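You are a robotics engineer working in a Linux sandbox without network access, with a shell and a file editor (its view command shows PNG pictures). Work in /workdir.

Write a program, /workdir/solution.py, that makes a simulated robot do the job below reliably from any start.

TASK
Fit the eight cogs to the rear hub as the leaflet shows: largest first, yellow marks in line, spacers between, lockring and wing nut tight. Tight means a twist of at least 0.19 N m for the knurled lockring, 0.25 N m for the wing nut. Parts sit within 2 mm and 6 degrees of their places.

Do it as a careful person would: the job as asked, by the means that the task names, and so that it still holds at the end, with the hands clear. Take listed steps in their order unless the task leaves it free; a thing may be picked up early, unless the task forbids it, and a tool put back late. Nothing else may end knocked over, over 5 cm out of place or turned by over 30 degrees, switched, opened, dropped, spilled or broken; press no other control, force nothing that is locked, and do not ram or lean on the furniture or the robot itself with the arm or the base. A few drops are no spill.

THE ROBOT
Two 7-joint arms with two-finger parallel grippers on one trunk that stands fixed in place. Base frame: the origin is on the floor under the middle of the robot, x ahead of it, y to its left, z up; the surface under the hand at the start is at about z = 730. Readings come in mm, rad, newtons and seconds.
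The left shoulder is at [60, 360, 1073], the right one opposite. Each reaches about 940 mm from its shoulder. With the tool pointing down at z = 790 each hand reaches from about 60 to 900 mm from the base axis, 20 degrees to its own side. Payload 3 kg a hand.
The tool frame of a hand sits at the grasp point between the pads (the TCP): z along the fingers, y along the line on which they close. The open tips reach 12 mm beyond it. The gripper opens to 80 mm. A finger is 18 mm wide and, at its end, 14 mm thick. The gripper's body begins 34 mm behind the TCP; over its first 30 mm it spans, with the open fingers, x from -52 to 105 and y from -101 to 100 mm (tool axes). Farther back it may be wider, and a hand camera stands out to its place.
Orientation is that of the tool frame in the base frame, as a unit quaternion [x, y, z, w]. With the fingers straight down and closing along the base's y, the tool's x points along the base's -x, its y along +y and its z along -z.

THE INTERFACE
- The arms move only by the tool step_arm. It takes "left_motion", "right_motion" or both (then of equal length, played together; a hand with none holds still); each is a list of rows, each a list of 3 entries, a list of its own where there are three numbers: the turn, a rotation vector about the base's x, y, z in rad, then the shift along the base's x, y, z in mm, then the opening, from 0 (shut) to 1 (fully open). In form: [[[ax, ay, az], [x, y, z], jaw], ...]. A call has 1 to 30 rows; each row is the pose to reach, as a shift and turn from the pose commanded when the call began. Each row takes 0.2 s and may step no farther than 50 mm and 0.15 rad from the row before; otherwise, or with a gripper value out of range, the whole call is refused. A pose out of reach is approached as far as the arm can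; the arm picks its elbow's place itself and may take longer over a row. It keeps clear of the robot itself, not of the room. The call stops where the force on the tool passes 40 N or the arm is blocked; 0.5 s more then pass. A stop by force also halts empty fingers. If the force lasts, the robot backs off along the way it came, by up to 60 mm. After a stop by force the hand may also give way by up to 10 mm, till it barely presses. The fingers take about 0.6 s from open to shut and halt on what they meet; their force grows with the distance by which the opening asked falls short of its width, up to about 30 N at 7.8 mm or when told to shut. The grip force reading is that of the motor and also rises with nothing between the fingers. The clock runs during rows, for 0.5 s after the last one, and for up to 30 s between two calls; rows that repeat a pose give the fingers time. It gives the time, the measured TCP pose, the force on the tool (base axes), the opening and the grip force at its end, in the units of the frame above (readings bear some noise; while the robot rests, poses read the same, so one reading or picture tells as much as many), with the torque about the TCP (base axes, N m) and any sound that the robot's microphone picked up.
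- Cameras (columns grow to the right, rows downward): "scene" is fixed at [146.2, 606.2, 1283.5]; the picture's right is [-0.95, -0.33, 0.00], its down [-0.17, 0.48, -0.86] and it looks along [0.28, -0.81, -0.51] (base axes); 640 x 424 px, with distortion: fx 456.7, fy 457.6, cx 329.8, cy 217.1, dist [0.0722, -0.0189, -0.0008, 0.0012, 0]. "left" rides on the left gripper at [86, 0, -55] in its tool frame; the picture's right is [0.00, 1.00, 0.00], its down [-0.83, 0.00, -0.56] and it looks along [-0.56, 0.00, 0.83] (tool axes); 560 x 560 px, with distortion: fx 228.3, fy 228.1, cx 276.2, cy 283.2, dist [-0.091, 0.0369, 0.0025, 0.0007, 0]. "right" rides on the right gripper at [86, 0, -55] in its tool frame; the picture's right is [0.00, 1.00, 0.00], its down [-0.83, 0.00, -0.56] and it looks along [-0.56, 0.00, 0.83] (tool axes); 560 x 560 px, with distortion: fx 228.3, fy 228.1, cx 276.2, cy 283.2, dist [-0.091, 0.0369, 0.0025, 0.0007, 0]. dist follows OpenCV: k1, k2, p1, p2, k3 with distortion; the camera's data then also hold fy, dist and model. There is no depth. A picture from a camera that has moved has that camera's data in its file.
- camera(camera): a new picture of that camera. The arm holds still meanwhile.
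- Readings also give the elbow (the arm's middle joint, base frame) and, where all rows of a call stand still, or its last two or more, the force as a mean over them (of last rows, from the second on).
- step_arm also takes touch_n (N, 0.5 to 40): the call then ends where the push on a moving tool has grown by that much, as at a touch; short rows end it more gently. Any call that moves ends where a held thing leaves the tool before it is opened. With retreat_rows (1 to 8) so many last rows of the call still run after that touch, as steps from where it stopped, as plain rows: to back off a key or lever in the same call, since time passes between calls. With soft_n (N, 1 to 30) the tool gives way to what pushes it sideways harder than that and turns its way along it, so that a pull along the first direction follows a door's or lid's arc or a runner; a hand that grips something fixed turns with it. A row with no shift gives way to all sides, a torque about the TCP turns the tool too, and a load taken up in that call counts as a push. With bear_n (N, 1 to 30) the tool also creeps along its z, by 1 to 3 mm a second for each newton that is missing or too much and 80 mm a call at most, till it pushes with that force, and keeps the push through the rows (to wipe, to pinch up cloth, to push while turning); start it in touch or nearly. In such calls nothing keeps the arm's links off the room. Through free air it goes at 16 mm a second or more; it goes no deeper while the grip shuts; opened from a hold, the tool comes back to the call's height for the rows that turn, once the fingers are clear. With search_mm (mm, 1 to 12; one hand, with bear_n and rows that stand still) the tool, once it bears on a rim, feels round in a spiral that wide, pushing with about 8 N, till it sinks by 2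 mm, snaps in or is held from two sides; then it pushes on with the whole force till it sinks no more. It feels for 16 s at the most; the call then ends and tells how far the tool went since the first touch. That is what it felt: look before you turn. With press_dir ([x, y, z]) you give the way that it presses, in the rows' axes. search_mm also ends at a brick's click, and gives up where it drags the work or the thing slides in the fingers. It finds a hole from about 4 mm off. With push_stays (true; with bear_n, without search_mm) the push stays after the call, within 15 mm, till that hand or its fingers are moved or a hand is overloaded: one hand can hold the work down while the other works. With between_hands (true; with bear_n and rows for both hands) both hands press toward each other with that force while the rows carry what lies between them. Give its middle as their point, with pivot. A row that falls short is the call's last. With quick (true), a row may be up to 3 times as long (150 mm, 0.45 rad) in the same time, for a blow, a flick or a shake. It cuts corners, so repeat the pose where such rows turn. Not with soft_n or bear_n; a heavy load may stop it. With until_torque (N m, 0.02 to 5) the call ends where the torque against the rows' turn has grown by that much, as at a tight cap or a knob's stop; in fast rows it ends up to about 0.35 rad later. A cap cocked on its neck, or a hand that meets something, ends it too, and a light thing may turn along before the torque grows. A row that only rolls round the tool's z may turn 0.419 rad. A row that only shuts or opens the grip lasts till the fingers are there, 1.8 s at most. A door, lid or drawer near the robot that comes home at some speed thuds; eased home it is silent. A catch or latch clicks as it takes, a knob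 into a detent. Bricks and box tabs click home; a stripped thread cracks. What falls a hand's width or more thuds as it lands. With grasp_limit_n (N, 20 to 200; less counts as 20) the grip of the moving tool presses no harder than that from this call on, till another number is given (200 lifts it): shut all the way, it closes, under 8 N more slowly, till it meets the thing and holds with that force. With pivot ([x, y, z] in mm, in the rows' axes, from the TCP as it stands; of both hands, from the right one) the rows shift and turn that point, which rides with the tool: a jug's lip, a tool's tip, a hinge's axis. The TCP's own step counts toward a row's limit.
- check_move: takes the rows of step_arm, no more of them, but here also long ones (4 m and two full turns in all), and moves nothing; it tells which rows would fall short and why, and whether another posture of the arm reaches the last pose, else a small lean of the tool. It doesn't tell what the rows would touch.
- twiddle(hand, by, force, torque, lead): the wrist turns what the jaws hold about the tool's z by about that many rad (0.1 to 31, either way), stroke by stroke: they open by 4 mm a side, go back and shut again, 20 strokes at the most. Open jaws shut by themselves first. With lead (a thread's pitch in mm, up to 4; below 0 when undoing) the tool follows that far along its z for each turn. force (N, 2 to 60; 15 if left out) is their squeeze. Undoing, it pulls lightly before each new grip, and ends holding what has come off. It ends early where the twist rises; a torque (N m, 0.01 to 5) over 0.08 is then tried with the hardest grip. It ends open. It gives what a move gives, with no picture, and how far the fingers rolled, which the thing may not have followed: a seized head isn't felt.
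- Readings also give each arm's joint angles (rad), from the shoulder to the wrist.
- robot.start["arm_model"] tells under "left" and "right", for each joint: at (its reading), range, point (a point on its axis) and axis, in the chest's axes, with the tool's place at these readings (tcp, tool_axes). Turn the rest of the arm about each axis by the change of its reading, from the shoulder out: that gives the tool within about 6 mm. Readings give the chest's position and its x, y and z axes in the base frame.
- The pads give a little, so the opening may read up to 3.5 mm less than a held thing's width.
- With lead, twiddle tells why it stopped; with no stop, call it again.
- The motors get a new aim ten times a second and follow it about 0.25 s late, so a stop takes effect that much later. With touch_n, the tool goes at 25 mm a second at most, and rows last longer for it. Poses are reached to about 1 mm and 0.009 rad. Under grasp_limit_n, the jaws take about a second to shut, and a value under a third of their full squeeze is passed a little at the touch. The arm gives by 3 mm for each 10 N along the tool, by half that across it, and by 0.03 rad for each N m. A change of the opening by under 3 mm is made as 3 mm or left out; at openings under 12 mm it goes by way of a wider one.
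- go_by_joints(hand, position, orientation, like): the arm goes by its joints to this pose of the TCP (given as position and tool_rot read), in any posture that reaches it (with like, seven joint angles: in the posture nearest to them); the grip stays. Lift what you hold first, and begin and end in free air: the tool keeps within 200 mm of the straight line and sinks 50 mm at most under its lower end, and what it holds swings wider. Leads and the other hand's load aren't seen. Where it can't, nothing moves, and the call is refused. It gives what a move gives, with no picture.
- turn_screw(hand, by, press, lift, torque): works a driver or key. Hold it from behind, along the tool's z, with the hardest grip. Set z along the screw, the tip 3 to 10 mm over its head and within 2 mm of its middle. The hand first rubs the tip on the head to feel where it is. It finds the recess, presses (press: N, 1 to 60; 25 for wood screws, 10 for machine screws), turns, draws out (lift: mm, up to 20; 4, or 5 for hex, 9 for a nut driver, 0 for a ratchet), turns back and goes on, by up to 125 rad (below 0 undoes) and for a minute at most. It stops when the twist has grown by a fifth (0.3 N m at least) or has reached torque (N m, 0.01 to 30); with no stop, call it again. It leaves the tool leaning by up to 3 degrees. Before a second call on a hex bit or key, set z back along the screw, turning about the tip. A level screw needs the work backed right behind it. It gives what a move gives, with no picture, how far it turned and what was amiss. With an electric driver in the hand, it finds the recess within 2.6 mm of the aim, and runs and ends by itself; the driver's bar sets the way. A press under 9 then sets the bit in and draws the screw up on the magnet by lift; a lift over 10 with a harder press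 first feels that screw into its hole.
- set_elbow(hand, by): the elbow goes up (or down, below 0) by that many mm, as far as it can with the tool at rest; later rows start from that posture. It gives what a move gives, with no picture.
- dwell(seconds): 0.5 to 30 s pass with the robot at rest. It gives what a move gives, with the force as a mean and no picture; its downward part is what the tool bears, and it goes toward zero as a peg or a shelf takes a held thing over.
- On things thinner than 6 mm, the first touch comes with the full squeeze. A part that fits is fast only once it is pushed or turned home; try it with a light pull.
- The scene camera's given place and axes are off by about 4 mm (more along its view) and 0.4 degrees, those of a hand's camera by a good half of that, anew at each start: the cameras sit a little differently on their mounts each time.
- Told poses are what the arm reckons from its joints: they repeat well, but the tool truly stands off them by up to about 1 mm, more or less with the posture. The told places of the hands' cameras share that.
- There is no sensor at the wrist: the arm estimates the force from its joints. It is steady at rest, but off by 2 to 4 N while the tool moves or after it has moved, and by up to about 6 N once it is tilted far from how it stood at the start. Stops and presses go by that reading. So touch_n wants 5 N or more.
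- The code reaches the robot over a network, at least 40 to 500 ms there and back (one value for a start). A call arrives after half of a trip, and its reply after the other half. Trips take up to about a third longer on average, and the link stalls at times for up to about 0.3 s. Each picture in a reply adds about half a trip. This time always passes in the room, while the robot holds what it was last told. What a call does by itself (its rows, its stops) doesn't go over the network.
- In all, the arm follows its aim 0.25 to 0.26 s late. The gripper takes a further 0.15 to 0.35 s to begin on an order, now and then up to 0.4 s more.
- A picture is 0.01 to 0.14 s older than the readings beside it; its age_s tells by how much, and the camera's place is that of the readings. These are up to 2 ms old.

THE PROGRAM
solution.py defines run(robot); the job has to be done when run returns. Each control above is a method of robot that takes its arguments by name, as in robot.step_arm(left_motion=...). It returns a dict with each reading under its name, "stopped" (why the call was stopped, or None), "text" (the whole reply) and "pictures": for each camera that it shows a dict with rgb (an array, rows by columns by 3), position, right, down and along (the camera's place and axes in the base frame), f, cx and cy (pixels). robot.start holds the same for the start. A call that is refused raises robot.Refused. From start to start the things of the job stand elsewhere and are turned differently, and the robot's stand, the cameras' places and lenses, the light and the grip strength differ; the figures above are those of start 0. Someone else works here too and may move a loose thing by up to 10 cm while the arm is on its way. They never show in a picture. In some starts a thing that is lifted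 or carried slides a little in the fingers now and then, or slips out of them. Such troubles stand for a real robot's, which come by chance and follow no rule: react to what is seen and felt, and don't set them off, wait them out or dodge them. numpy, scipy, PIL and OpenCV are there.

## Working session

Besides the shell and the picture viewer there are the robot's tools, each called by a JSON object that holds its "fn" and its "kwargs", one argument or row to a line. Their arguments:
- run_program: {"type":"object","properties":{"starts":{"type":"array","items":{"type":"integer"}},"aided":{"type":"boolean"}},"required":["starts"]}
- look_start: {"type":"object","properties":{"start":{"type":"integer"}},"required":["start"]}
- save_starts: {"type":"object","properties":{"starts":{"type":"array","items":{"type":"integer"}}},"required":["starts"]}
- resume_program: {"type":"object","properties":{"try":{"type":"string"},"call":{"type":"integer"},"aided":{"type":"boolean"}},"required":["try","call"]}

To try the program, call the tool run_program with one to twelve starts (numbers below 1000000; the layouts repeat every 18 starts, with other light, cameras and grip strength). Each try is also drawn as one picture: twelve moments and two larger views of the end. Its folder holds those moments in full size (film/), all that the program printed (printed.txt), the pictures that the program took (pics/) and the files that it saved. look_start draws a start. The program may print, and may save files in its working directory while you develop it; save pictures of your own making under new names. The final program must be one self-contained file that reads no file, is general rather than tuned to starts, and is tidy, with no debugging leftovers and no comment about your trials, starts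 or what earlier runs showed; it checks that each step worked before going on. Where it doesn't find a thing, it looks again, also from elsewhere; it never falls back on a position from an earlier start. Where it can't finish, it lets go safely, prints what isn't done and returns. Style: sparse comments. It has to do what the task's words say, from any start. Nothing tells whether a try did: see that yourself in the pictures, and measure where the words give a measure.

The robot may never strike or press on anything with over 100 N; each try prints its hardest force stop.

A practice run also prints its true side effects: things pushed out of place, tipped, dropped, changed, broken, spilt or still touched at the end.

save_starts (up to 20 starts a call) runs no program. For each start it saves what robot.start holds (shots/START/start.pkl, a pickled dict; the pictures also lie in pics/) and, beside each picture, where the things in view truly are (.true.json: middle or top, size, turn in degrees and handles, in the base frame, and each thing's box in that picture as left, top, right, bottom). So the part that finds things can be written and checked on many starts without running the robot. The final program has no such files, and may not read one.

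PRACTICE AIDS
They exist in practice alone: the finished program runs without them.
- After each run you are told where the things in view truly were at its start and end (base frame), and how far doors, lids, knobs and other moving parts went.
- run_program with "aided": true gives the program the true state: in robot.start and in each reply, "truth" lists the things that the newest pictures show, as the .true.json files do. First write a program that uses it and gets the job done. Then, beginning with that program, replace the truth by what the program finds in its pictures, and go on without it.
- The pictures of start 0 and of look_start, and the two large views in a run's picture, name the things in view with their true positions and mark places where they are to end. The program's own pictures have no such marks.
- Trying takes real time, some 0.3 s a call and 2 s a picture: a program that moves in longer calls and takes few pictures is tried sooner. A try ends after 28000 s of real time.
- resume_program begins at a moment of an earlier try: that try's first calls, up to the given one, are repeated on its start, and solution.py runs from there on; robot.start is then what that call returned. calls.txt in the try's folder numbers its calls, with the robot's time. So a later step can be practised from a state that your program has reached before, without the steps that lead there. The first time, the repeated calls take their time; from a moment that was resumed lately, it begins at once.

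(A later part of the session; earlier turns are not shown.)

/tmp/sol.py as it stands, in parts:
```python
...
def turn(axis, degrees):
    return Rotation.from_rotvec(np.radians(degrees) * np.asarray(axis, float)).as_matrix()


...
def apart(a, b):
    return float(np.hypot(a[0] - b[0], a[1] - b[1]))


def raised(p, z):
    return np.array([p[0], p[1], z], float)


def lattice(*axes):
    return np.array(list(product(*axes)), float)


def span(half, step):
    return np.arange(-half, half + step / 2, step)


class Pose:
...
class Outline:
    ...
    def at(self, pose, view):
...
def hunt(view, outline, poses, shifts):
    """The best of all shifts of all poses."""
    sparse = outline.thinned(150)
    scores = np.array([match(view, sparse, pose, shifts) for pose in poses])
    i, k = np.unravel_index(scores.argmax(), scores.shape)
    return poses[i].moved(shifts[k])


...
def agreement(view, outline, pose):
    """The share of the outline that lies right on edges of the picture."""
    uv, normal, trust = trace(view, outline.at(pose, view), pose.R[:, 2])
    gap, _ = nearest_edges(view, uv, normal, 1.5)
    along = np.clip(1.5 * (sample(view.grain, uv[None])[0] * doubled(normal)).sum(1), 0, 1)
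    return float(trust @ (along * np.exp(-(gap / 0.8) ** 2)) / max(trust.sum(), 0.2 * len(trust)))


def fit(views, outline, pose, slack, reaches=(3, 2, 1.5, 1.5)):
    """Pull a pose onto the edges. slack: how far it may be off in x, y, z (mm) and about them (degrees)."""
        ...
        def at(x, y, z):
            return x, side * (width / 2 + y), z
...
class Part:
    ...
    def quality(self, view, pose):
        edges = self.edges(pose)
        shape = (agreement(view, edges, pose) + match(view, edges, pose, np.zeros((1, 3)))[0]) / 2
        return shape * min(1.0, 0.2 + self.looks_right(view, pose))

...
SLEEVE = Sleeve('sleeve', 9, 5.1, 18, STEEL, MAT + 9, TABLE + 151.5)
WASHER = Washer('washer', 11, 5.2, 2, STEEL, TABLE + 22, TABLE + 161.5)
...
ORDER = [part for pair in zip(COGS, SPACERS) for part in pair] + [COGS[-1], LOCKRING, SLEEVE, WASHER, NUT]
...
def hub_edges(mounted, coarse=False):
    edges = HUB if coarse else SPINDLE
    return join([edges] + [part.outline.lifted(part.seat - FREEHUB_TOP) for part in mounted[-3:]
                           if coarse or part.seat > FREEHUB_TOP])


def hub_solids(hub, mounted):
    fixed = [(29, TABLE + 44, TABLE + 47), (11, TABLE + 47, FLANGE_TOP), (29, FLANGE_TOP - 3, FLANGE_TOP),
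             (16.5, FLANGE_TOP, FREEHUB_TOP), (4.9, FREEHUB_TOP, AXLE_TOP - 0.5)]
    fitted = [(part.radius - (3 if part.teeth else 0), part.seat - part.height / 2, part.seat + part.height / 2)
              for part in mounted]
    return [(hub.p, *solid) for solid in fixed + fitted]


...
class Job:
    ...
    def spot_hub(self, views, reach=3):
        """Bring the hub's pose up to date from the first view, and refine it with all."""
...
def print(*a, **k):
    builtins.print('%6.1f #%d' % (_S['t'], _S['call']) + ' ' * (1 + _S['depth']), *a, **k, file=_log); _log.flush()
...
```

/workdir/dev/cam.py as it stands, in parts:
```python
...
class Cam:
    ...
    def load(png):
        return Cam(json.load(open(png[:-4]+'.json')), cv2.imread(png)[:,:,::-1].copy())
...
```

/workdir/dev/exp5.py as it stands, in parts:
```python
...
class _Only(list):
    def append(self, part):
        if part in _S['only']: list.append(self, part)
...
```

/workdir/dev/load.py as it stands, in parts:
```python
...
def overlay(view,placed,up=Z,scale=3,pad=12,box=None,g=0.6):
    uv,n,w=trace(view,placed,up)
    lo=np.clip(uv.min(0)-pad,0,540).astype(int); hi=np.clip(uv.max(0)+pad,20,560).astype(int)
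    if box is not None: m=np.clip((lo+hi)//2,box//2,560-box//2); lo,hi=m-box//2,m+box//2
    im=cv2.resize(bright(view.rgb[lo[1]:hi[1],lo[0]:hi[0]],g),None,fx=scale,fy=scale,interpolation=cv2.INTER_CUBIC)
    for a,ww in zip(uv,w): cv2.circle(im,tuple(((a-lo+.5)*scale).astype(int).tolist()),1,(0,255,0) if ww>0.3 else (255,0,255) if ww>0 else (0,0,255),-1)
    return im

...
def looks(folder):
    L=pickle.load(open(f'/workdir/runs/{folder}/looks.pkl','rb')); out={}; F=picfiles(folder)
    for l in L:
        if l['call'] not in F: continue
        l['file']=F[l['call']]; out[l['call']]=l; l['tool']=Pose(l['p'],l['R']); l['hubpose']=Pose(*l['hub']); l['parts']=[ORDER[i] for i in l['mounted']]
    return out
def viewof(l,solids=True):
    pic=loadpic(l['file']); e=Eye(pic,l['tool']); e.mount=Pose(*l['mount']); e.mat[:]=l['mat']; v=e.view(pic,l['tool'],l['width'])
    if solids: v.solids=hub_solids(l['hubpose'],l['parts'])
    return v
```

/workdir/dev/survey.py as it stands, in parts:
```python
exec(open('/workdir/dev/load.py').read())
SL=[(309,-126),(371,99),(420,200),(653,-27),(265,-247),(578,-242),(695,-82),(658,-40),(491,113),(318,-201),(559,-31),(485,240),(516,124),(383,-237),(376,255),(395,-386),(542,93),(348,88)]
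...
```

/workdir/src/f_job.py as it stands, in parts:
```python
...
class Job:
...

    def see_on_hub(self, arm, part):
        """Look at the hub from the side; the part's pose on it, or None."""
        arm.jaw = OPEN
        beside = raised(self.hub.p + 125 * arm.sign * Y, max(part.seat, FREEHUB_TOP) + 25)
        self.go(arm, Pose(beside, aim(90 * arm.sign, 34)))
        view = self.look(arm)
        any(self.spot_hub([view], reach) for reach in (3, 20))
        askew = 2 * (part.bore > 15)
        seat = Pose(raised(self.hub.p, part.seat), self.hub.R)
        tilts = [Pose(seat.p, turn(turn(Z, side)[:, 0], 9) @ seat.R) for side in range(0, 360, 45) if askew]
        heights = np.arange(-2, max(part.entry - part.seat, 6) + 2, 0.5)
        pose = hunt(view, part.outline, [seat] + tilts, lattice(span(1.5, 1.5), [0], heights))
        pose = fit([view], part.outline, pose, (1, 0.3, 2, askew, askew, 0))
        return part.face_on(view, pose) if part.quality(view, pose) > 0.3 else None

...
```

View /tmp/w.png

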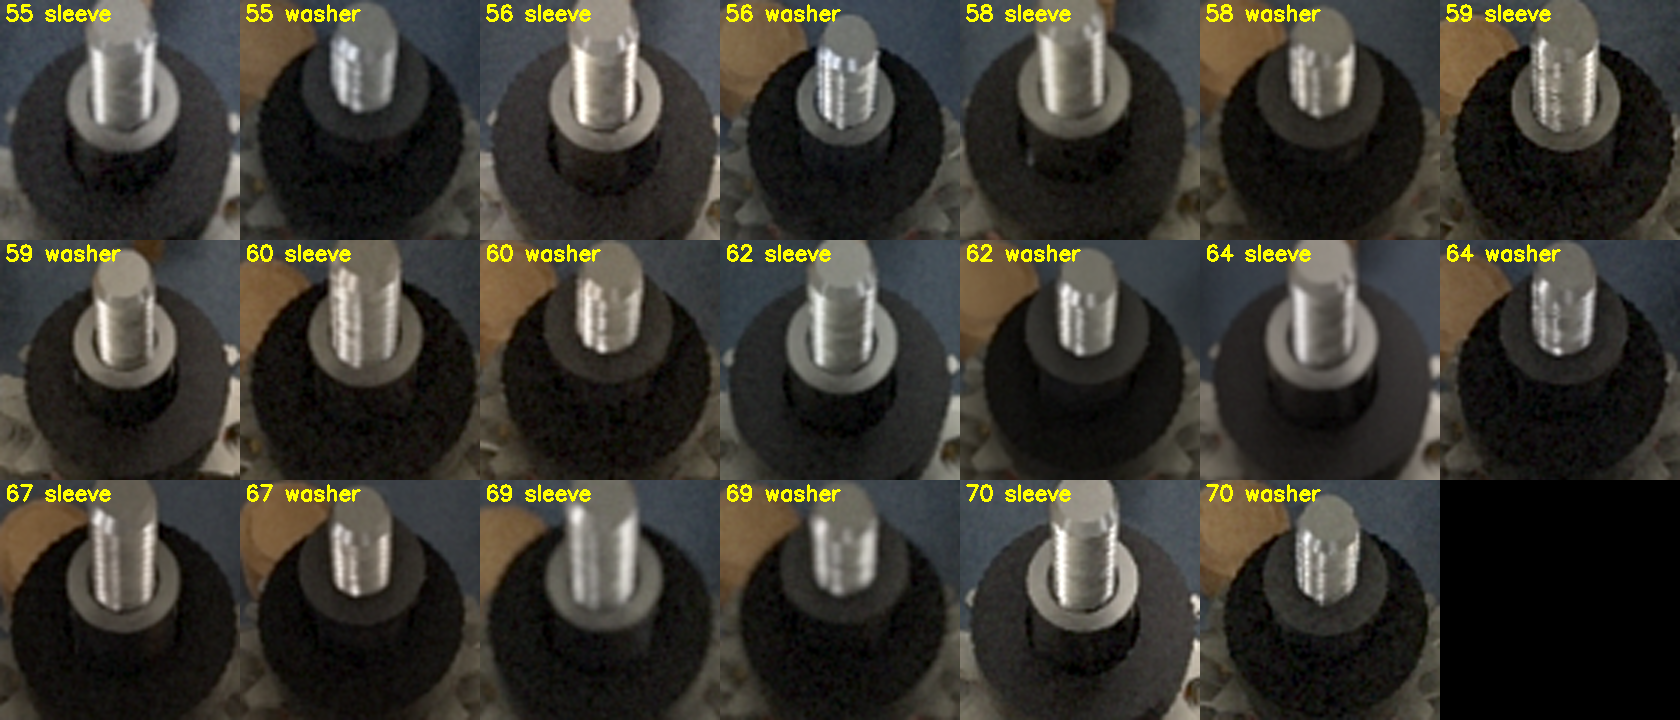

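```bash
cd /workdir; cat > /tmp/w4.py <<'E'
exec(open('/workdir/dev/load.py').read())
def on(view,hub,part):
    askew = 2 * (part.bore > 15)
    seat = Pose(raised(hub.p, part.seat), hub.R)
    tilts = [Pose(seat.p, turn(turn(Z, side)[:, 0], 9) @ seat.R) for side in range(0, 360, 45) if askew]
    heights = np.arange(-2, max(part.entry - part.seat, 6) + 2, 0.5)
    pose = hunt(view, part.outline, [seat] + tilts, lattice(span(1.5, 1.5), [0], heights))
    pose = fit([view], part.outline, pose, (1, 0.3, 2, askew, askew, 0))
    return part.quality(view,pose),pose
for f in sorted(glob.glob('/workdir/runs/028*')):
    f=os.path.basename(f); L=looks(f)
    for c,l in L.items():
        if l['part'] is not None and l['part']>=14 and l['by'][-1]=='see_on_hub':
            v=viewof(l); j=Job.__new__(Job); j.hub=l['hubpose']; j.mounted=l['parts']
            ok=any(j.spot_hub([v],r) for r in (3,20))
            s=''
            for part in ORDER[l['part']:l['part']+2]:
                v.solids=hub_solids(j.hub,ORDER[:ORDER.index(part)])
                q,p=on(v,j.hub,part); s+=' | %s %.2f dz %.1f off %.1f'%(part.name[:6],q,p.p[2]-part.seat,apart(p.p,j.hub.p))
            if ORDER[l['part']] is WASHER:
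                v.solids=hub_solids(j.hub,ORDER[:16]); q,p=on(v,j.hub,SLEEVE); s+=' | rival %.2f dz %.1f'%(q,p.p[2]-SLEEVE.seat)
            print(f[-2:],c,ok,s)
E
python3 /tmp/w4.py | sort -k5,5 -s
```

```text
55 390 True  | 12-too 0.74 dz 0.9 off 0.2 | lockri 0.20 dz -2.4 off 0.2
56 390 True  | 12-too 0.80 dz 0.5 off 0.1 | lockri 0.23 dz -2.9 off 0.0
57 391 True  | 12-too 0.74 dz 0.9 off 0.2 | lockri 0.21 dz -3.0 off 0.2
58 430 True  | 12-too 0.62 dz 1.3 off 0.2 | lockri 0.20 dz -2.7 off 0.2
59 389 True  | 12-too 0.78 dz 0.3 off 0.2 | lockri 0.20 dz -3.0 off 0.2
60 387 True  | 12-too 0.70 dz 1.0 off 0.1 | lockri 0.18 dz -3.1 off 0.4
61 388 True  | 12-too 0.76 dz 0.7 off 0.2 | lockri 0.20 dz -2.9 off 0.6
62 392 True  | 12-too 0.75 dz 1.0 off 0.3 | lockri 0.20 dz -2.4 off 0.0
64 390 True  | 12-too 0.74 dz 1.1 off 0.3 | lockri 0.19 dz -3.0 off 0.1
67 390 True  | 12-too 0.78 dz 0.8 off 0.1 | lockri 0.18 dz -2.6 off 0.4
69 388 True  | 12-too 0.78 dz 0.5 off 0.2 | lockri 0.20 dz -3.0 off 0.1
70 392 True  | 12-too 0.79 dz 1.0 off 0.0 | lockri 0.21 dz -2.5 off 0.2
55 446 True  | lockri 0.55 dz 1.0 off 0.3 | sleeve 0.03 dz 24.0 off 1.1
56 446 False  | lockri 0.70 dz 0.5 off 1.4 | sleeve 0.19 dz 2.6 off 2.4
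57 444 True  | lockri 0.66 dz 1.3 off 0.1 | sleeve 0.11 dz -1.5 off 1.1
58 483 True  | lockri 0.40 dz 1.2 off 0.4 | sleeve 0.12 dz -2.5 off 1.9
59 444 True  | lockri 0.50 dz 1.1 off 0.2 | sleeve 0.06 dz 17.0 off 1.9
60 441 True  | lockri 0.47 dz 0.8 off 0.1 | sleeve 0.12 dz -1.6 off 0.1
62 445 True  | lockri 0.63 dz 1.1 off 0.2 | sleeve 0.15 dz -1.6 off 0.2
64 444 True  | lockri 0.56 dz 1.0 off 0.2 | sleeve 0.16 dz -2.4 off 0.2
67 452 False  | lockri 0.13 dz 7.2 off 1.2 | sleeve 0.20 dz 12.4 off 1.1
67 457 False  | lockri 0.22 dz 3.0 off 1.8 | sleeve 0.24 dz -1.7 off 1.1
69 441 True  | lockri 0.57 dz 0.9 off 0.2 | sleeve 0.12 dz -2.4 off 1.2
70 447 True  | lockri 0.67 dz 1.3 off 0.1 | sleeve 0.14 dz -1.8 off 0.4
55 468 True  | sleeve 0.55 dz -1.7 off 0.2 | washer 0.43 dz -2.5 off 2.0
56 468 True  | sleeve 0.60 dz -0.7 off 0.2 | washer 0.44 dz -2.9 off 2.1
58 507 True  | sleeve 0.53 dz -0.8 off 0.1 | washer 0.45 dz -2.4 off 1.9
59 467 True  | sleeve 0.65 dz -0.7 off 0.3 | washer 0.34 dz -2.3 off 2.0
60 463 True  | sleeve 0.57 dz -0.8 off 0.2 | washer 0.48 dz -2.2 off 1.3
62 467 True  | sleeve 0.62 dz -0.9 off 0.0 | washer 0.37 dz -1.7 off 1.7
64 467 True  | sleeve 0.56 dz -1.7 off 0.1 | washer 0.46 dz -1.9 off 1.8
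67 504 True  | sleeve 0.70 dz -1.0 off 0.1 | washer 0.42 dz -3.0 off 1.8
69 464 True  | sleeve 0.55 dz -1.3 off 0.1 | washer 0.50 dz -2.2 off 1.2
70 469 True  | sleeve 0.65 dz -0.9 off 0.0 | washer 0.42 dz -2.7 off 2.0
55 492 True  | washer 0.64 dz -0.1 off 0.1 | wing n 0.01 dz 11.5 off 1.4 | rival 0.41 dz 2.4
56 495 True  | washer 0.42 dz -1.5 off 1.5 | wing n 0.02 dz 11.9 off 0.0 | rival 0.74 dz -0.7
58 531 True  | washer 0.67 dz -0.3 off 0.3 | wing n 0.01 dz 11.1 off 1.6 | rival 0.43 dz 2.8
59 505 True  | washer 0.44 dz -2.0 off 2.0 | wing n 0.03 dz 14.8 off 1.5 | rival 0.58 dz -0.7
60 485 True  | washer 0.70 dz 0.9 off 0.2 | wing n 0.02 dz -2.3 off 0.1 | rival 0.42 dz 4.3
62 507 True  | washer 0.71 dz -0.0 off 0.1 | wing n 0.02 dz -2.5 off 0.2 | rival 0.47 dz 1.5
64 491 True  | washer 0.70 dz 0.4 off 0.1 | wing n 0.02 dz -0.1 off 0.1 | rival 0.40 dz 1.8
67 525 True  | washer 0.76 dz 0.7 off 0.0 | wing n 0.02 dz -2.4 off 0.1 | rival 0.44 dz 3.0
69 504 True  | washer 0.69 dz 0.6 off 0.1 | wing n 0.02 dz -2.4 off 0.0 | rival 0.40 dz 2.6
70 493 True  | washer 0.69 dz -0.3 off 0.0 | wing n 0.02 dz 12.4 off 1.8 | rival 0.43 dz 1.5
55 562 True  | wing n 0.55 dz -0.6 off 0.2
56 597 True  | wing n 0.72 dz -2.8 off 0.1
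58 593 True  | wing n 0.35 dz -0.4 off 0.3
59 605 True  | wing n 0.11 dz -0.7 off 0.2
59 610 True  | wing n 0.54 dz -2.4 off 0.1
60 547 True  | wing n 0.29 dz -0.3 off 0.1
60 552 True  | wing n 0.47 dz -0.2 off 0.4
62 572 True  | wing n 0.44 dz -0.3 off 0.0
64 557 True  | wing n 0.47 dz -0.1 off 0.0
67 592 True  | wing n 0.35 dz -0.5 off 0.3
69 587 True  | wing n 0.54 dz -0.3 off 0.1
70 558 False  | wing n 0.62 dz -0.7 off 0.4
```

```bash
cd /workdir; dev/lg 028_start67 392 490 175 | grep -v "let_go"
```

```text
 800.3 #392 . l 12 347.0 53.7 949.6 y0.0 t0.3 w 56.0 g 0.0 F [2.3, 0.7, -1.0] Tz 0.11 q7 0.7 
 802.5 #393 . l 6 347.0 53.2 797.9 y0.2 t0.5 w 56.0 g 0.0 F [1.6, 0.4, -1.2] Tz 0.23 q7 1.1 
 802.5 #394 pin lockring 0.74 P(347.6 53.1 746.0 y-0.0 l0.0) true []
 802.5 #394 < approach Grip(left 347.6 53.1 755.5 y-0.0 t0.0 ((0, 9.5), 0))
 805.8 #395 . l 9 347.3 53.2 755.8 y-0.1 t0.1 w 56.0 g 0.0 F [1.4, 1.4, -0.2] Tz 0.06 q7 1.2 {touch_n: 8} 
 808.2 #396 . l 3 347.3 53.3 755.8 y-0.1 t0.3 w 40.2 g 16.6 F [1.2, 2.2, -0.3] Tz 0.11 q7 1.2 {grasp_limit_n: 20} 
 809.7 #397 . l 3 347.3 53.3 755.8 y-0.1 t0.3 w 39.8 g 39.1 F [1.4, 2.0, -0.4] Tz 0.08 q7 1.2 {grasp_limit_n: 200} 
 811.4 #398 . l 4 347.6 53.2 771.8 y-0.1 t0.4 w 39.8 g 39.0 F [2.4, 1.3, -0.9] Tz 0.14 q7 1.2 
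 813.1 #399 . l 4 347.6 53.8 940.9 y-0.1 t0.4 w 39.8 g 38.9 F [3.2, -0.3, -2.0] Tz 0.0 q7 0.7 
 815.6 #400 . l 8 550.2 -66.0 941.0 y-0.1 t0.3 w 39.8 g 38.9 F [1.1, 0.5, -0.9] Tz 0.1 q7 0.9 
 815.6 #401 < in_hand P(549.7 -65.7 931.5 y-0.1 l0.3) q 0.67 true []
 815.6 #401 < spot_hub True P(480.2 -65.1 870.5 y180.0 l0.0) agree 0.50
 818.9 #402 . l 7 480.8 -65.4 941.0 y-0.1 t0.2 w 39.8 g 39.0 F [1.9, 0.7, -0.4] Tz 0.08 q7 0.9 
 818.9 #403 < in_hand P(480.4 -64.9 931.5 y-0.1 l0.2) q 0.63 true []
 818.9 #403 < spot_hub True P(480.1 -65.0 870.4 y180.0 l0.0) agree 0.51
 822.8 #404 . l 11 480.5 -64.9 888.4 y-0.1 t0.3 w 39.8 g 39.8 F [2.2, 5.7, 0.3] Tz 0.2 q7 1.0 {touch_n: 8} 
 824.2 #405 . l 2 480.0 -66.8 890.8 y0.3 t0.5 w 39.8 g 39.2 F [2.5, 2.2, -0.2] Tz 0.06 q7 1.0 
 841.8 #406 . l 3 477.2 -65.5 890.1 y0.5 t0.3 w 39.7 g 38.5 F [2.8, 2.5, -2.7] Tz 0.01 q7 1.0 FEEL [-2.6, 0.4, 1.8]]
 841.8 #406 < deep_enough False P(476.8 -65.0 880.6 y0.5 l0.3)
 843.3 #407 . l 3 477.7 -65.2 901.7 y0.5 t0.3 w 39.7 g 39.2 F [2.2, 2.9, -1.7] Tz 0.03 q7 1.0 
 844.6 #408 . l 1 477.6 -64.8 940.8 y0.5 t0.3 w 39.7 g 39.3 F [1.9, 1.9, -0.2] Tz 0.04 q7 0.9 
 846.3 #409 . l 4 550.7 -65.2 941.2 y0.6 t0.1 w 39.7 g 39.2 F [1.2, 1.2, -1.2] Tz 0.04 q7 0.9 
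 846.3 #410 < in_hand P(552.5 -64.8 931.7 y0.6 l0.1) q 0.69 true []
 846.3 #410 < spot_hub True P(479.4 -65.2 870.5 y-179.9 l0.0) agree 0.47
 849.3 #411 . l 7 477.5 -66.0 940.9 y-0.5 t0.0 w 39.7 g 38.9 F [2.9, 0.9, -1.2] Tz 0.17 q7 0.9 
 849.3 #412 < in_hand P(479.5 -65.6 931.4 y-0.5 l0.0) q 0.68 true []
 849.3 #412 < spot_hub True P(478.9 -65.1 870.4 y-179.9 l0.0) agree 0.44
 853.5 #413 . l 11 477.0 -65.8 889.7 y0.1 t0.1 w 39.6 g 38.6 F [1.2, 1.8, -0.2] Tz 0.09 q7 1.0 {touch_n: 8} ["STOP 11 (left hand): the force on the tool changed by as much as 
 854.8 #414 . l 2 477.0 -65.8 889.8 y0.0 t0.1 w 39.6 g 38.3 F [1.2, 1.0, 0.0] Tz 0.08 q7 1.0 
 872.4 #415 . l 3 476.4 -65.7 887.8 y0.7 t0.4 w 39.7 g 39.2 F [2.6, 4.7, 6.5] Tz 0.22 q7 1.0 FEEL [-0.6, -0.2, -0.3]]
 872.4 #415 < deep_enough True P(478.4 -65.2 878.3 y0.7 l0.4)
 872.4 #415 > screw_down left lockring P(-2.0 0.4 9.5 y-180.0 l180.0)
 875.8 #416 . l 12 476.7 -69.3 887.7 y104.4 t0.4 w 39.7 g 39.0 F [9.1, -9.2, 1.8] Tz 0.12 q7 -3.1 
 878.6 #417 . l 3 477.4 -69.9 887.2 y104.4 t0.1 w 51.7 g 0.1 F [2.7, 1.0, -0.7] Tz 0.06 q7 -3.1 
 882.2 #418 . l 13 475.3 -66.0 884.8 y8.1 t0.6 w 51.7 g 0.0 F [1.9, 0.5, -0.8] Tz -0.04 q7 1.1 
 886.1 #419 . l 13 475.6 -68.0 884.5 y105.4 t0.4 w 39.6 g 40.8 F [4.4, -6.4, -0.5] Tz 0.16 q7 -3.1 
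 888.4 #420 . l 3 475.6 -68.0 884.5 y105.4 t0.4 w 51.6 g 0.1 F [2.2, 1.6, -0.8] Tz 0.17 q7 -3.1 
 891.9 #421 . l 13 476.2 -65.4 884.2 y9.4 t0.4 w 51.6 g 0.1 F [1.5, 0.5, -0.9] Tz 0.08 q7 1.1 
 896.0 #422 . l 13 475.3 -66.8 883.8 y105.1 t0.4 w 39.7 g 41.4 F [1.4, -4.8, -0.3] Tz 0.09 q7 -3.1 
 898.1 #423 . l 3 475.3 -66.8 883.8 y105.0 t0.5 w 51.7 g 0.0 F [1.5, 0.0, 0.1] Tz 0.03 q7 -3.1 
 901.6 #424 . l 13 475.9 -65.9 883.9 y9.5 t0.2 w 51.7 g 0.0 F [1.1, 1.0, -2.0] Tz 0.16 q7 1.1 
 905.6 #425 . l 13 475.5 -66.5 883.1 y105.3 t0.3 w 39.7 g 40.7 F [2.5, -3.3, -0.8] Tz 0.1 q7 -3.1 
 907.7 #426 . l 3 475.2 -65.8 883.8 y105.5 t0.3 w 51.7 g 0.0 F [2.7, 0.9, -0.5] Tz 0.11 q7 -3.1 
 911.4 #427 . l 13 476.0 -65.7 883.0 y9.6 t0.5 w 51.7 g 0.2 F [2.4, 1.2, -0.9] Tz 0.04 q7 1.1 
 915.1 #428 . l 13 475.2 -66.2 882.3 y105.2 t0.2 w 39.8 g 41.3 F [-1.3, -0.8, 0.0] Tz 0.03 q7 -3.1 
 917.1 #429 . l 3 475.6 -65.9 882.4 y105.7 t0.4 w 51.8 g 0.0 F [1.7, 0.8, -0.2] Tz 0.07 q7 -3.1 
 920.7 #430 . l 13 475.5 -65.8 881.9 y9.4 t0.4 w 51.8 g 0.0 F [1.8, 0.5, -1.6] Tz 0.06 q7 1.1 
 924.4 #431 . l 13 475.4 -66.6 881.7 y105.5 t0.2 w 39.7 g 41.5 F [0.6, -3.7, 0.2] Tz 0.08 q7 -3.1 
 926.9 #432 . l 3 475.4 -66.6 881.8 y105.6 t0.3 w 51.7 g 0.1 F [1.8, 0.8, 0.3] Tz 0.07 q7 -3.1 
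 930.4 #433 . l 13 475.3 -65.9 881.5 y9.5 t0.4 w 51.7 g 0.0 F [1.6, 0.7, -0.1] Tz 0.17 q7 1.1 
 934.3 #434 . l 13 475.2 -66.5 881.2 y106.3 t0.2 w 39.6 g 41.2 F [1.3, -5.6, -1.5] Tz 0.2 q7 -3.1 
 936.7 #435 . l 3 475.2 -66.6 881.2 y106.3 t0.2 w 51.6 g 0.1 F [2.5, -0.2, -1.9] Tz 0.19 q7 -3.1 
 940.2 #436 . l 13 475.8 -65.5 881.4 y10.2 t0.4 w 51.6 g 0.0 F [3.5, 0.8, -0.1] Tz 0.12 q7 1.1 
 944.1 #437 . l 13 475.4 -66.0 880.5 y105.8 t0.4 w 39.6 g 40.7 F [-1.2, -0.7, -0.8] Tz 0.1 q7 -3.1 
 945.9 #438 . l 3 475.9 -65.7 881.6 y105.8 t0.4 w 51.6 g 0.0 F [2.3, 0.9, -1.5] Tz 0.1 q7 -3.1 
 949.5 #439 . l 13 475.4 -65.9 881.0 y9.8 t0.5 w 51.6 g 0.1 F [3.0, 1.1, -0.6] Tz 0.11 q7 1.1 
 953.5 #440 . l 13 474.7 -66.4 881.6 y106.3 t0.4 w 39.7 g 40.8 F [-1.2, 0.7, -0.3] Tz 0.45 q7 -3.1 
 955.3 #441 . l 3 475.7 -66.2 881.7 y106.3 t0.4 w 51.7 g 0.1 F [2.2, 1.5, -0.8] Tz -0.01 q7 -3.1 
 958.8 #442 . l 13 475.4 -65.9 881.5 y10.2 t0.5 w 51.7 g 0.2 F [1.3, 1.3, -0.6] Tz 0.13 q7 1.1 
 962.8 #443 . l 13 474.4 -67.0 882.1 y106.4 t0.4 w 39.8 g 41.1 F [-2.8, -1.0, -0.5] Tz 0.47 q7 -3.1 
 965.3 #444 . l 3 474.4 -67.0 882.1 y106.4 t0.4 w 51.8 g 0.2 F [1.2, 1.1, -0.4] Tz 0.06 q7 -3.1 
 965.3 #444 > nip_up left lockring
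 967.9 #445 . l 6 474.0 -66.6 881.9 y95.8 t0.3 w 39.6 g 39.8 F [-0.7, 0.2, 1.3] Tz 0.69 q7 -3.3 
 970.3 #446 . l 3 474.0 -66.6 881.9 y95.8 t0.3 w 51.6 g 0.0 F [2.6, 1.1, -1.4] Tz 0.1 q7 -3.3 
 972.8 #447 . l 6 473.9 -66.9 881.9 y84.0 t0.3 w 39.6 g 40.9 F [-1.7, 0.4, -0.4] Tz 0.52 q7 -3.4 
 975.2 #448 . l 3 473.9 -66.9 881.9 y84.0 t0.2 w 51.6 g 0.1 F [3.1, 1.2, -0.3] Tz 0.12 q7 -3.4 
 975.2 #448 < nip_up True
 975.2 #448 < screw_down None
 976.6 #449 . l 2 475.3 -65.7 934.9 y83.0 t0.2 w 51.6 g 0.0 F [0.8, -0.5, -1.5] Tz 0.0 q7 -3.5 
 976.6 #449 > is_on lockring
 976.6 #449 > see_on_hub left lockring
 979.4 #450 . l 5 479.0 59.2 948.9 y90.0 t33.9 w 79.6 g 0.0 F [1.5, 0.2, -0.3] Tz -0.03 q7 -3.6 
 981.9 #451 . l 4 478.5 60.3 898.1 y90.2 t34.1 w 79.6 g 0.1 F [2.4, 1.0, 0.0] Tz -0.1 q7 -3.5 
 981.9 #452 < spot_hub False P(478.9 -65.1 870.4 y-179.9 l0.0) agree 0.11
 981.9 #452 < spot_hub False P(478.9 -65.1 870.4 y-179.9 l0.0) agree 0.10
 981.9 #452 CHECK lockring 0.12 dz 5.6 []
 981.9 #452 < see_on_hub None
 981.9 #452 > see_on_hub right lockring
 984.0 #453 . l 2 478.4 60.6 949.6 y90.2 t34.1 w 79.6 g 0.0 F [2.8, 0.9, -1.1] Tz -0.21 q7 -3.6 
 985.8 #454 . l 4 479.0 99.9 979.8 y90.2 t34.1 w 79.6 g 0.0 F [1.7, 0.6, -1.1] Tz -0.03 q7 -3.6 
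 987.7 #455 . r 5 478.6 -189.4 950.0 y-90.3 t33.7 w 80.0 g 0.0 F [0.8, -0.7, -0.2] Tz 0.26 q7 1.1 
 989.4 #456 . r 4 479.2 -190.4 896.7 y-89.5 t34.1 w 80.0 g 0.0 F [0.7, -0.5, -0.3] Tz 0.03 q7 0.9 
 989.4 #457 < spot_hub False P(478.9 -65.1 870.4 y-179.9 l0.0) agree 0.11
 989.4 #457 < spot_hub False P(478.9 -65.1 870.4 y-179.9 l0.0) agree 0.10
 989.4 #457 CHECK lockring 0.23 dz 3.0 []
 989.4 #457 < see_on_hub None
 989.4 #457 < is_on False
 989.4 #457 > search [lockring]
 991.7 #458 . l 3 479.5 131.3 980.3 y90.2 t34.1 w 79.6 g 0.1 F [2.9, 0.2, -0.6] Tz -0.14 q7 -3.6 
 992.9 #459 . r 1 480.1 -191.3 929.7 y-89.8 t34.1 w 80.0 g 0.1 F [-0.3, 0.2, -1.1] Tz 0.01 q7 1.0 
 996.6 #460 . r 14 562.8 -157.9 930.3 y0.0 t34.1 w 80.0 g 0.0 F [3.3, -1.4, -2.4] Tz 0.05 q7 0.3 
 996.6 #461 > take_stock [v] [[372,672],[-307,-7]] [lockring]
 996.6 #461 < take_stock None 
 999.6 #462 . r 6 396.9 -157.7 930.2 y-0.1 t34.2 w 80.0 g 0.0 F [3.6, -2.9, -1.3] Tz -0.03 q7 0.3 
 999.6 #463 > take_stock [v] [[206,506],[-306,-6]] [lockring]
 999.6 #463 < take_stock None 
1003.4 #464 . r 6 562.7 -347.1 949.4 y0.0 t33.9 w 80.0 g 0.1 F [3.2, -2.8, -2.7] Tz -0.06 q7 0.0 
1005.9 #465 . r 4 563.3 -349.1 870.9 y0.0 t34.0 w 80.0 g 0.0 F [1.6, -1.8, -1.1] Tz 0.35 q7 0.0 
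1005.9 #466 > take_stock [v] [[372,672],[-498,-198]] [lockring]
1005.9 #466 < take_stock None 
1008.1 #467 . r 2 562.8 -349.1 929.4 y-0.0 t33.9 w 80.0 g 0.0 F [1.4, -2.7, -3.2] Tz -0.07 q7 0.0 
1010.5 #468 . r 4 397.9 -347.7 949.9 y-0.0 t33.9 w 80.0 g 0.1 F [2.6, -2.8, -2.4] Tz -0.06 q7 0.0 
1013.0 #469 . r 4 396.7 -348.1 870.0 y-0.0 t33.9 w 80.0 g 0.1 F [1.7, -1.2, -2.4] Tz 0.18 q7 0.0 
1013.0 #470 > take_stock [v] [[206,506],[-497,-197]] [lockring]
1013.0 #470 < take_stock None 
1019.4 #471 . l 22 526.1 75.9 952.3 y-120.1 t24.4 w 79.6 g 0.1 F [0.9, 0.8, 0.3] Tz 0.06 q7 -1.4 
1023.9 #472 . l 18 562.9 31.2 930.1 y0.1 t34.2 w 79.6 g 0.0 F [2.1, -0.3, 0.0] Tz 0.13 q7 0.6 
1023.9 #473 > take_stock [v] [[371,671],[-119,180]] [lockring]
1023.9 #473 < take_stock None 
1027.0 #474 . l 6 396.4 31.5 929.3 y-0.1 t34.0 w 79.6 g 0.1 F [2.1, -1.4, 1.9] Tz -0.04 q7 0.6 
1027.0 #475 > take_stock [v] [[204,504],[-118,181]] [lockring]
1027.0 #475 < take_stock None 
1030.7 #476 . l 6 563.0 219.9 950.4 y-0.2 t34.0 w 79.6 g 0.1 F [1.4, -0.5, -0.2] Tz 0.15 q7 0.3 
1033.2 #477 . l 4 563.8 222.3 870.5 y-0.0 t34.2 w 79.6 g 0.0 F [1.2, 0.5, 0.2] Tz 0.14 q7 0.4 
1033.2 #478 > take_stock [v] [[371,671],[72,372]] [lockring]
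1033.2 #478 < take_stock None 
1035.5 #479 . l 2 563.2 222.8 930.0 y-0.0 t34.1 w 79.6 g 0.1 F [0.6, 0.0, 0.5] Tz 0.17 q7 0.4 
1037.4 #480 . l 4 397.1 220.7 949.8 y-0.0 t34.0 w 79.6 g 0.0 F [1.7, 0.5, -0.3] Tz 0.08 q7 0.2 
1039.2 #481 . l 4 396.9 220.6 869.9 y-0.0 t34.0 w 79.6 g 0.0 F [0.9, 0.2, 0.0] Tz 0.12 q7 0.3 
1039.2 #482 > take_stock [v] [[204,504],[70,370]] [lockring]
1039.2 #482 < take_stock None 
1039.2 #482 < search None
1039.2 #482 ! approach it was not found
1039.2 #482 ! mount it was not found
1039.2 #482 lockring: put on, but not seen clearly
1039.2 #482 ========= sleeve real 4488
1042.1 #483 . r 2 396.4 -348.4 929.8 y0.0 t34.2 w 32.6 g 0.1 F [2.9, -1.9, -1.8] Tz -0.01 q7 0.0 
1045.4 #484 . r 12 383.3 -236.6 950.4 y-90.3 t19.9 w 32.6 g 0.1 F [-0.8, 0.8, -0.2] Tz -0.06 q7 1.3 
1047.6 #485 . r 6 383.0 -236.9 800.0 y-89.4 t19.9 w 32.6 g 0.2 F [-0.7, 0.7, -1.7] Tz 0.08 q7 0.7 
1047.6 #486 pin sleeve 0.71 P(383.2 -236.8 748.0 y-0.0 l0.0) true [([383.0, -237.0, 748.0], -109.0, 0)]
1047.6 #486 < approach Grip(right 383.2 -237.6 758.0 y-90.0 t20.0 ((20, 10.0), 0))
1051.0 #487 . r 9 384.1 -236.9 757.9 y-89.9 t19.9 w 32.6 g 0.1 F [-0.9, 0.0, -0.3] Tz 0.04 q7 0.4 {touch_n: 8} 
1053.4 #488 . r 3 384.0 -237.2 757.9 y-90.0 t20.4 w 17.1 g 17.3 F [-0.9, -0.4, -0.7] Tz 0.05 q7 0.4 {grasp_limit_n: 20} 
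1055.0 #489 . r 3 384.0 -237.2 757.9 y-90.0 t20.4 w 16.8 g 41.4 F [-0.8, -0.2, -0.6] Tz 0.06 q7 0.4 {grasp_limit_n: 200} 
1056.8 #490 . r 4 383.3 -237.2 773.6 y-90.0 t20.3 w 16.7 g 40.4 F [-1.4, -0.4, -0.9] Tz -0.11 q7 0.5 
```

```bash
cd /workdir; cat > /tmp/w5.py <<'E'
exec(open('/workdir/dev/load.py').read())
ims=[]
for f in sorted(glob.glob('/workdir/runs/028*')):
    f=os.path.basename(f); L=looks(f)
    for c,l in L.items():
        if l['part'] is not None and l['part'] in (15,16,18) and l['by'][-1]=='see_on_hub':
            s=''
            for extra in ([],[ORDER[l['part']]]):
                for r in (3,20):
                    v=viewof(l); j=Job.__new__(Job); j.hub=l['hubpose']; j.mounted=l['parts']+extra
                    ok=j.spot_hub([v],r); s+=' | %d %s %.2f %.2f'%(ok,(j.hub.p-l['hubpose'].p)[:2].round(1),agreement(v,hub_edges(j.mounted),j.hub),agreement(v,hub_edges(j.mounted,True),j.hub))
            print(f[-2:],c,ORDER[l['part']].name[:4],s)
            if f[-2:] in('67','56') and l['part']==15: ims.append(overlay(v,hub_edges(j.mounted,True).at(j.hub,v),box=260,scale=2))
cv2.imwrite('/tmp/w.png',np.hstack(ims)[:,:,::-1])
E
python3 /tmp/w5.py | sort -k3,3 -s
```

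```text
55 446 lock  | 1 [-0.4  1.3] 0.40 0.28 | 1 [-0.4  1.3] 0.40 0.28 | 1 [-0.3  0.7] 0.50 0.47 | 1 [-0.3  0.7] 0.50 0.47
56 446 lock  | 0 [0. 0.] 0.16 0.19 | 0 [0. 0.] 0.16 0.19 | 1 [-1.4 -0.3] 0.54 0.47 | 1 [-1.4 -0.3] 0.54 0.47
57 444 lock  | 1 [-0.5 -0.9] 0.37 0.27 | 1 [-0.5 -0.9] 0.37 0.27 | 1 [-0.5 -1.4] 0.45 0.43 | 1 [-0.5 -1.4] 0.45 0.43
58 483 lock  | 1 [-0.8  3.4] 0.36 0.23 | 1 [-0.8  3.4] 0.36 0.23 | 1 [-0.9  2.3] 0.41 0.35 | 1 [-0.9  2.3] 0.41 0.35
59 444 lock  | 1 [-0.5  1.2] 0.38 0.27 | 1 [-0.5  1.2] 0.38 0.27 | 1 [-0.3  0.1] 0.53 0.48 | 1 [-0.3  0.1] 0.53 0.48
60 441 lock  | 1 [0.7 0. ] 0.37 0.26 | 1 [0.7 0. ] 0.37 0.26 | 1 [ 0.7 -0.6] 0.48 0.43 | 1 [ 0.7 -0.6] 0.48 0.43
62 445 lock  | 0 [0. 0.] 0.29 0.24 | 0 [0. 0.] 0.29 0.24 | 1 [ 0.1 -0.4] 0.53 0.45 | 1 [ 0.1 -0.4] 0.53 0.45
64 444 lock  | 0 [0. 0.] 0.07 0.07 | 1 [2.5 3.9] 0.34 0.23 | 1 [2.6 3.3] 0.52 0.43 | 1 [2.6 3.3] 0.52 0.43
67 452 lock  | 0 [0. 0.] 0.11 0.13 | 1 [-5.2 -1. ] 0.38 0.20 | 1 [-3.7 -1.6] 0.34 0.31 | 1 [-5.1 -1.6] 0.55 0.42
67 457 lock  | 0 [0. 0.] 0.11 0.10 | 0 [0. 0.] 0.10 0.10 | 0 [0. 0.] 0.08 0.10 | 1 [-4.7 -0.6] 0.46 0.34
69 441 lock  | 1 [-0.6 -0.1] 0.36 0.23 | 1 [-0.6 -0.1] 0.36 0.23 | 1 [-0.6 -0.8] 0.50 0.45 | 1 [-0.6 -0.8] 0.50 0.45
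70 447 lock  | 1 [-1.   0.7] 0.39 0.26 | 1 [-1.   0.7] 0.39 0.26 | 1 [-1.1 -0.1] 0.49 0.43 | 1 [-1.1 -0.1] 0.49 0.43
55 468 slee  | 1 [0.3 0. ] 0.49 0.46 | 1 [0.3 0. ] 0.49 0.46 | 1 [0.2 0.2] 0.50 0.47 | 1 [0.2 0.2] 0.50 0.47
56 468 slee  | 1 [-0. -0.] 0.54 0.51 | 1 [-0. -0.] 0.54 0.51 | 1 [-0. -0.] 0.53 0.50 | 1 [-0. -0.] 0.53 0.50
58 507 slee  | 1 [ 1.8 -2. ] 0.50 0.47 | 1 [ 1.8 -2. ] 0.50 0.47 | 1 [ 1.8 -2. ] 0.51 0.48 | 1 [ 1.8 -2. ] 0.51 0.48
59 467 slee  | 1 [0.5 0.2] 0.46 0.39 | 1 [0.5 0.2] 0.46 0.39 | 1 [0.5 0.1] 0.45 0.41 | 1 [0.5 0.1] 0.45 0.41
60 463 slee  | 1 [0.  0.8] 0.40 0.40 | 1 [0.  0.8] 0.40 0.40 | 1 [0.  0.7] 0.42 0.42 | 1 [0.  0.7] 0.42 0.42
62 467 slee  | 1 [0.1 0.2] 0.53 0.47 | 1 [0.1 0.2] 0.53 0.47 | 1 [0.1 0.3] 0.56 0.49 | 1 [0.1 0.3] 0.56 0.49
64 467 slee  | 1 [-0.1 -0.6] 0.60 0.50 | 1 [-0.1 -0.6] 0.60 0.50 | 1 [-0.1 -0.6] 0.58 0.50 | 1 [-0.1 -0.6] 0.58 0.50
67 504 slee  | 1 [ 0.1 -0.1] 0.41 0.30 | 1 [ 0.1 -0.1] 0.41 0.30 | 1 [ 0.1 -0.2] 0.45 0.34 | 1 [ 0.1 -0.2] 0.45 0.34
69 464 slee  | 1 [0.  0.3] 0.41 0.41 | 1 [0.  0.3] 0.41 0.41 | 1 [0.  0.2] 0.40 0.41 | 1 [0.  0.2] 0.40 0.41
70 469 slee  | 1 [ 0. -0.] 0.54 0.45 | 1 [ 0. -0.] 0.54 0.45 | 1 [0.  0.1] 0.55 0.46 | 1 [0.  0.1] 0.55 0.46
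55 562 wing  | 1 [-0.2  0.2] 0.33 0.37 | 1 [-0.2  0.2] 0.33 0.37 | 1 [-0.2 -0.4] 0.47 0.54 | 1 [-0.2 -0.4] 0.47 0.54
56 597 wing  | 1 [-0.2  0.2] 0.40 0.42 | 1 [-0.2  0.2] 0.40 0.42 | 1 [-0.2 -0.6] 0.40 0.51 | 1 [-0.2 -0.6] 0.40 0.51
58 593 wing  | 1 [-0.1  0.5] 0.29 0.35 | 1 [-0.1  0.5] 0.29 0.35 | 1 [-0.4  0.2] 0.47 0.51 | 1 [-0.4  0.2] 0.47 0.51
59 605 wing  | 1 [-0.2  2.7] 0.22 0.33 | 1 [-0.2  2.7] 0.22 0.33 | 1 [-0.2 -0.8] 0.38 0.49 | 1 [-0.2 -0.8] 0.38 0.49
59 610 wing  | 1 [-1.5 -2.6] 0.33 0.43 | 1 [-1.5 -2.6] 0.33 0.43 | 1 [-1.4 -1.9] 0.38 0.45 | 1 [-1.4 -1.9] 0.38 0.45
60 547 wing  | 1 [0.5 0.9] 0.32 0.42 | 1 [0.5 0.9] 0.32 0.42 | 1 [0.6 0.6] 0.47 0.56 | 1 [0.6 0.6] 0.47 0.56
60 552 wing  | 1 [-0.7 -2.2] 0.27 0.38 | 1 [-0.7 -2.2] 0.27 0.38 | 1 [-0.4 -1.9] 0.46 0.57 | 1 [-0.4 -1.9] 0.46 0.57
62 572 wing  | 1 [ 0.3 -0.2] 0.41 0.43 | 1 [ 0.3 -0.2] 0.41 0.43 | 1 [ 0.3 -0.4] 0.50 0.53 | 1 [ 0.3 -0.4] 0.50 0.53
64 557 wing  | 1 [0.4 0.3] 0.31 0.39 | 1 [0.4 0.3] 0.31 0.39 | 1 [0.4 0.3] 0.42 0.49 | 1 [0.4 0.3] 0.42 0.49
67 592 wing  | 1 [0.  0.4] 0.34 0.34 | 1 [0.  0.4] 0.34 0.34 | 1 [-0.2  0.1] 0.47 0.45 | 1 [-0.2  0.1] 0.47 0.45
69 587 wing  | 1 [0.4 0.2] 0.31 0.33 | 1 [0.4 0.2] 0.31 0.33 | 1 [ 0.2 -0.3] 0.46 0.46 | 1 [ 0.2 -0.3] 0.46 0.46
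70 558 wing  | 0 [0. 0.] 0.29 0.32 | 0 [0. 0.] 0.29 0.32 | 1 [ 0.4 -0.4] 0.43 0.43 | 1 [ 0.4 -0.4] 0.43 0.43
```

View /tmp/w.png

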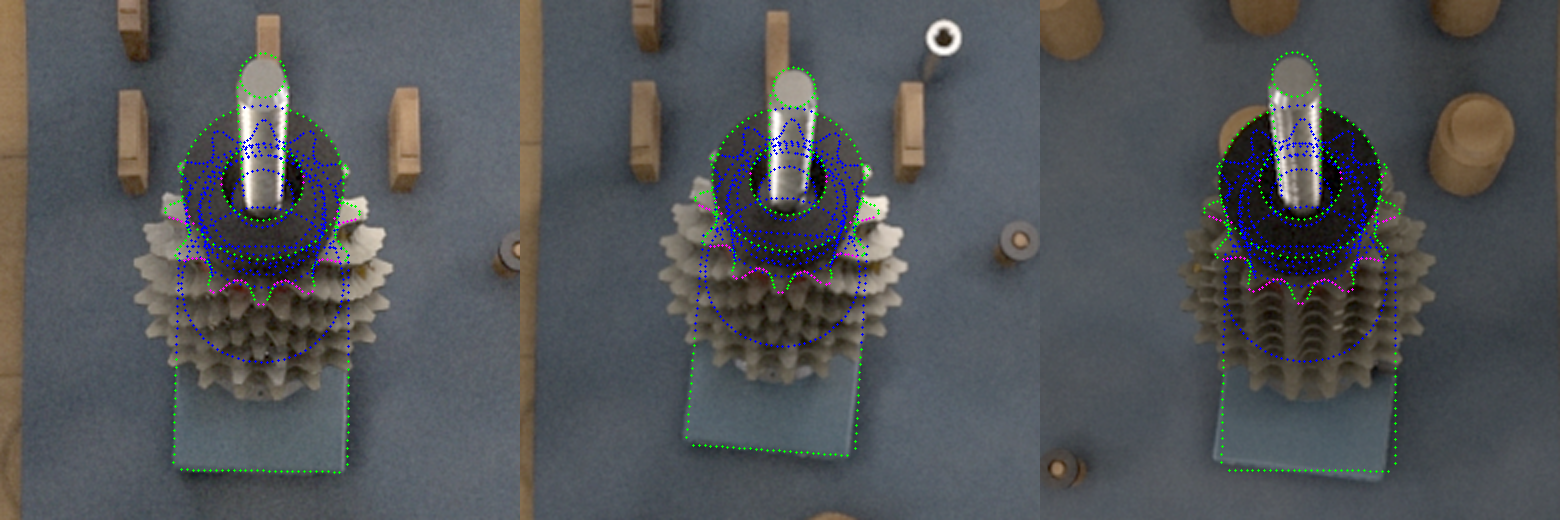

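```bash
cd /workdir; grep -l "left the tool\|no longer in the hand" runs/*/log.txt 2>/dev/null | tr '\n' ' '; echo; for f in $(grep -l "left the tool\|no longer in the hand" runs/*/log.txt); do echo $f; grep -E "left the tool|! mount" $f | sed -E 's/ +/ /g; s/ F \[.*q [-0-9. ]+/ /' | cut -c1-200 | head -6; done; ls runs | awk -F_ '{print $1}' | uniq -c | tr '\n' ' '
```

```text
runs/016_start9/log.txt runs/023_start0/log.txt runs/024_start0/log.txt runs/026_start9/log.txt runs/028_start56/log.txt runs/028_start58/log.txt runs/028_start59/log.txt 
runs/016_start9/log.txt
 roll 3.14 dq7 2.658 dt 4.1 [ -2.8 -3.1 917.5] F [-0.9, -3.2, 2.4] T [0.16, -0.21, 0.06] w 0.0 stopped in row 9 (right hand): the held thing left the tool; the commanded pose is now the measured one N
runs/023_start0/log.txt
 231.9 #111 . r step 9 479.1 -164.2 908.3 y34.7 t0.3 w 19.2 g 29.7 {'until_torque': 0.4} ['stopped in row 4 (right hand): the held thing left the tool; the commanded pose is now the measured one']
 231.9 #111 ! mount it slipped out of the fingers
 270.2 #139 ! mount it was not found
 307.3 #167 ! mount it was not found
 347.4 #195 ! mount it was not found
runs/024_start0/log.txt
 116.2 #67 . r step 4 322.6 -435.8 772.0 y-57.2 t19.8 w 8.6 g 0.1 ['stopped in row 4 (right hand): the held thing left the tool; the commanded pose is now the measured one']
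 116.2 #67 ! mount it slipped out of the fingers
runs/026_start9/log.txt
 730.3 #372 ! mount it would not go on
 748.7 #382 . l step 4 560.4 55.8 910.9 y65.4 t33.8 w 22.4 g 0.0 ['stopped in row 4 (left hand): the held thing left the tool; the commanded pose is now the measured one']
 748.7 #382 ! mount it slipped out of the fingers
 929.1 #463 ! mount it would not go on
1449.9 #702 ! mount the fingers closed to 35 mm
runs/028_start56/log.txt
 912.0 #488 . r step 3 478.1 -64.8 902.2 y0.3 t0.4 w 9.5 g 26.0 {'bear_n': 5, 'search_mm': 3, 'press_dir': [0, 0, -1]} ['the right tool went since the first touch: [-0.4, -1.1, -3.8]', 'heard: thud', 
 912.0 #488 ! mount it slipped out of the fingers
runs/028_start58/log.txt
 290.3 #171 . l step 4 560.0 150.9 899.8 y90.3 t33.9 w 0.0 g 25.7 ['stopped in row 4 (left hand): the held thing left the tool; the commanded pose is now the measured one']
 290.3 #171 ! mount it slipped out of the fingers
runs/028_start59/log.txt
 857.2 #478 ! mount the fingers did not close on it
 891.0 #498 . l step 3 478.8 -164.5 902.3 y0.2 t0.2 w 9.5 g 23.9 {'bear_n': 5, 'search_mm': 3, 'press_dir': [0, 0, -1]} ['the left tool went since the first touch: [-0.9, 0.8, -3.1]', 'heard: thud', '
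 891.0 #498 ! mount it slipped out of the fingers
      1 002       1 003       1 004       1 005       1 006       1 007       4 008       2 009       1 010       1 011       1 012       4 013       1 014       1 015       1 016       5 017      10 018       2 019       1 020       6 021       6 022       6 023       5 024       6 025       2 026      12 027      12 028 
```

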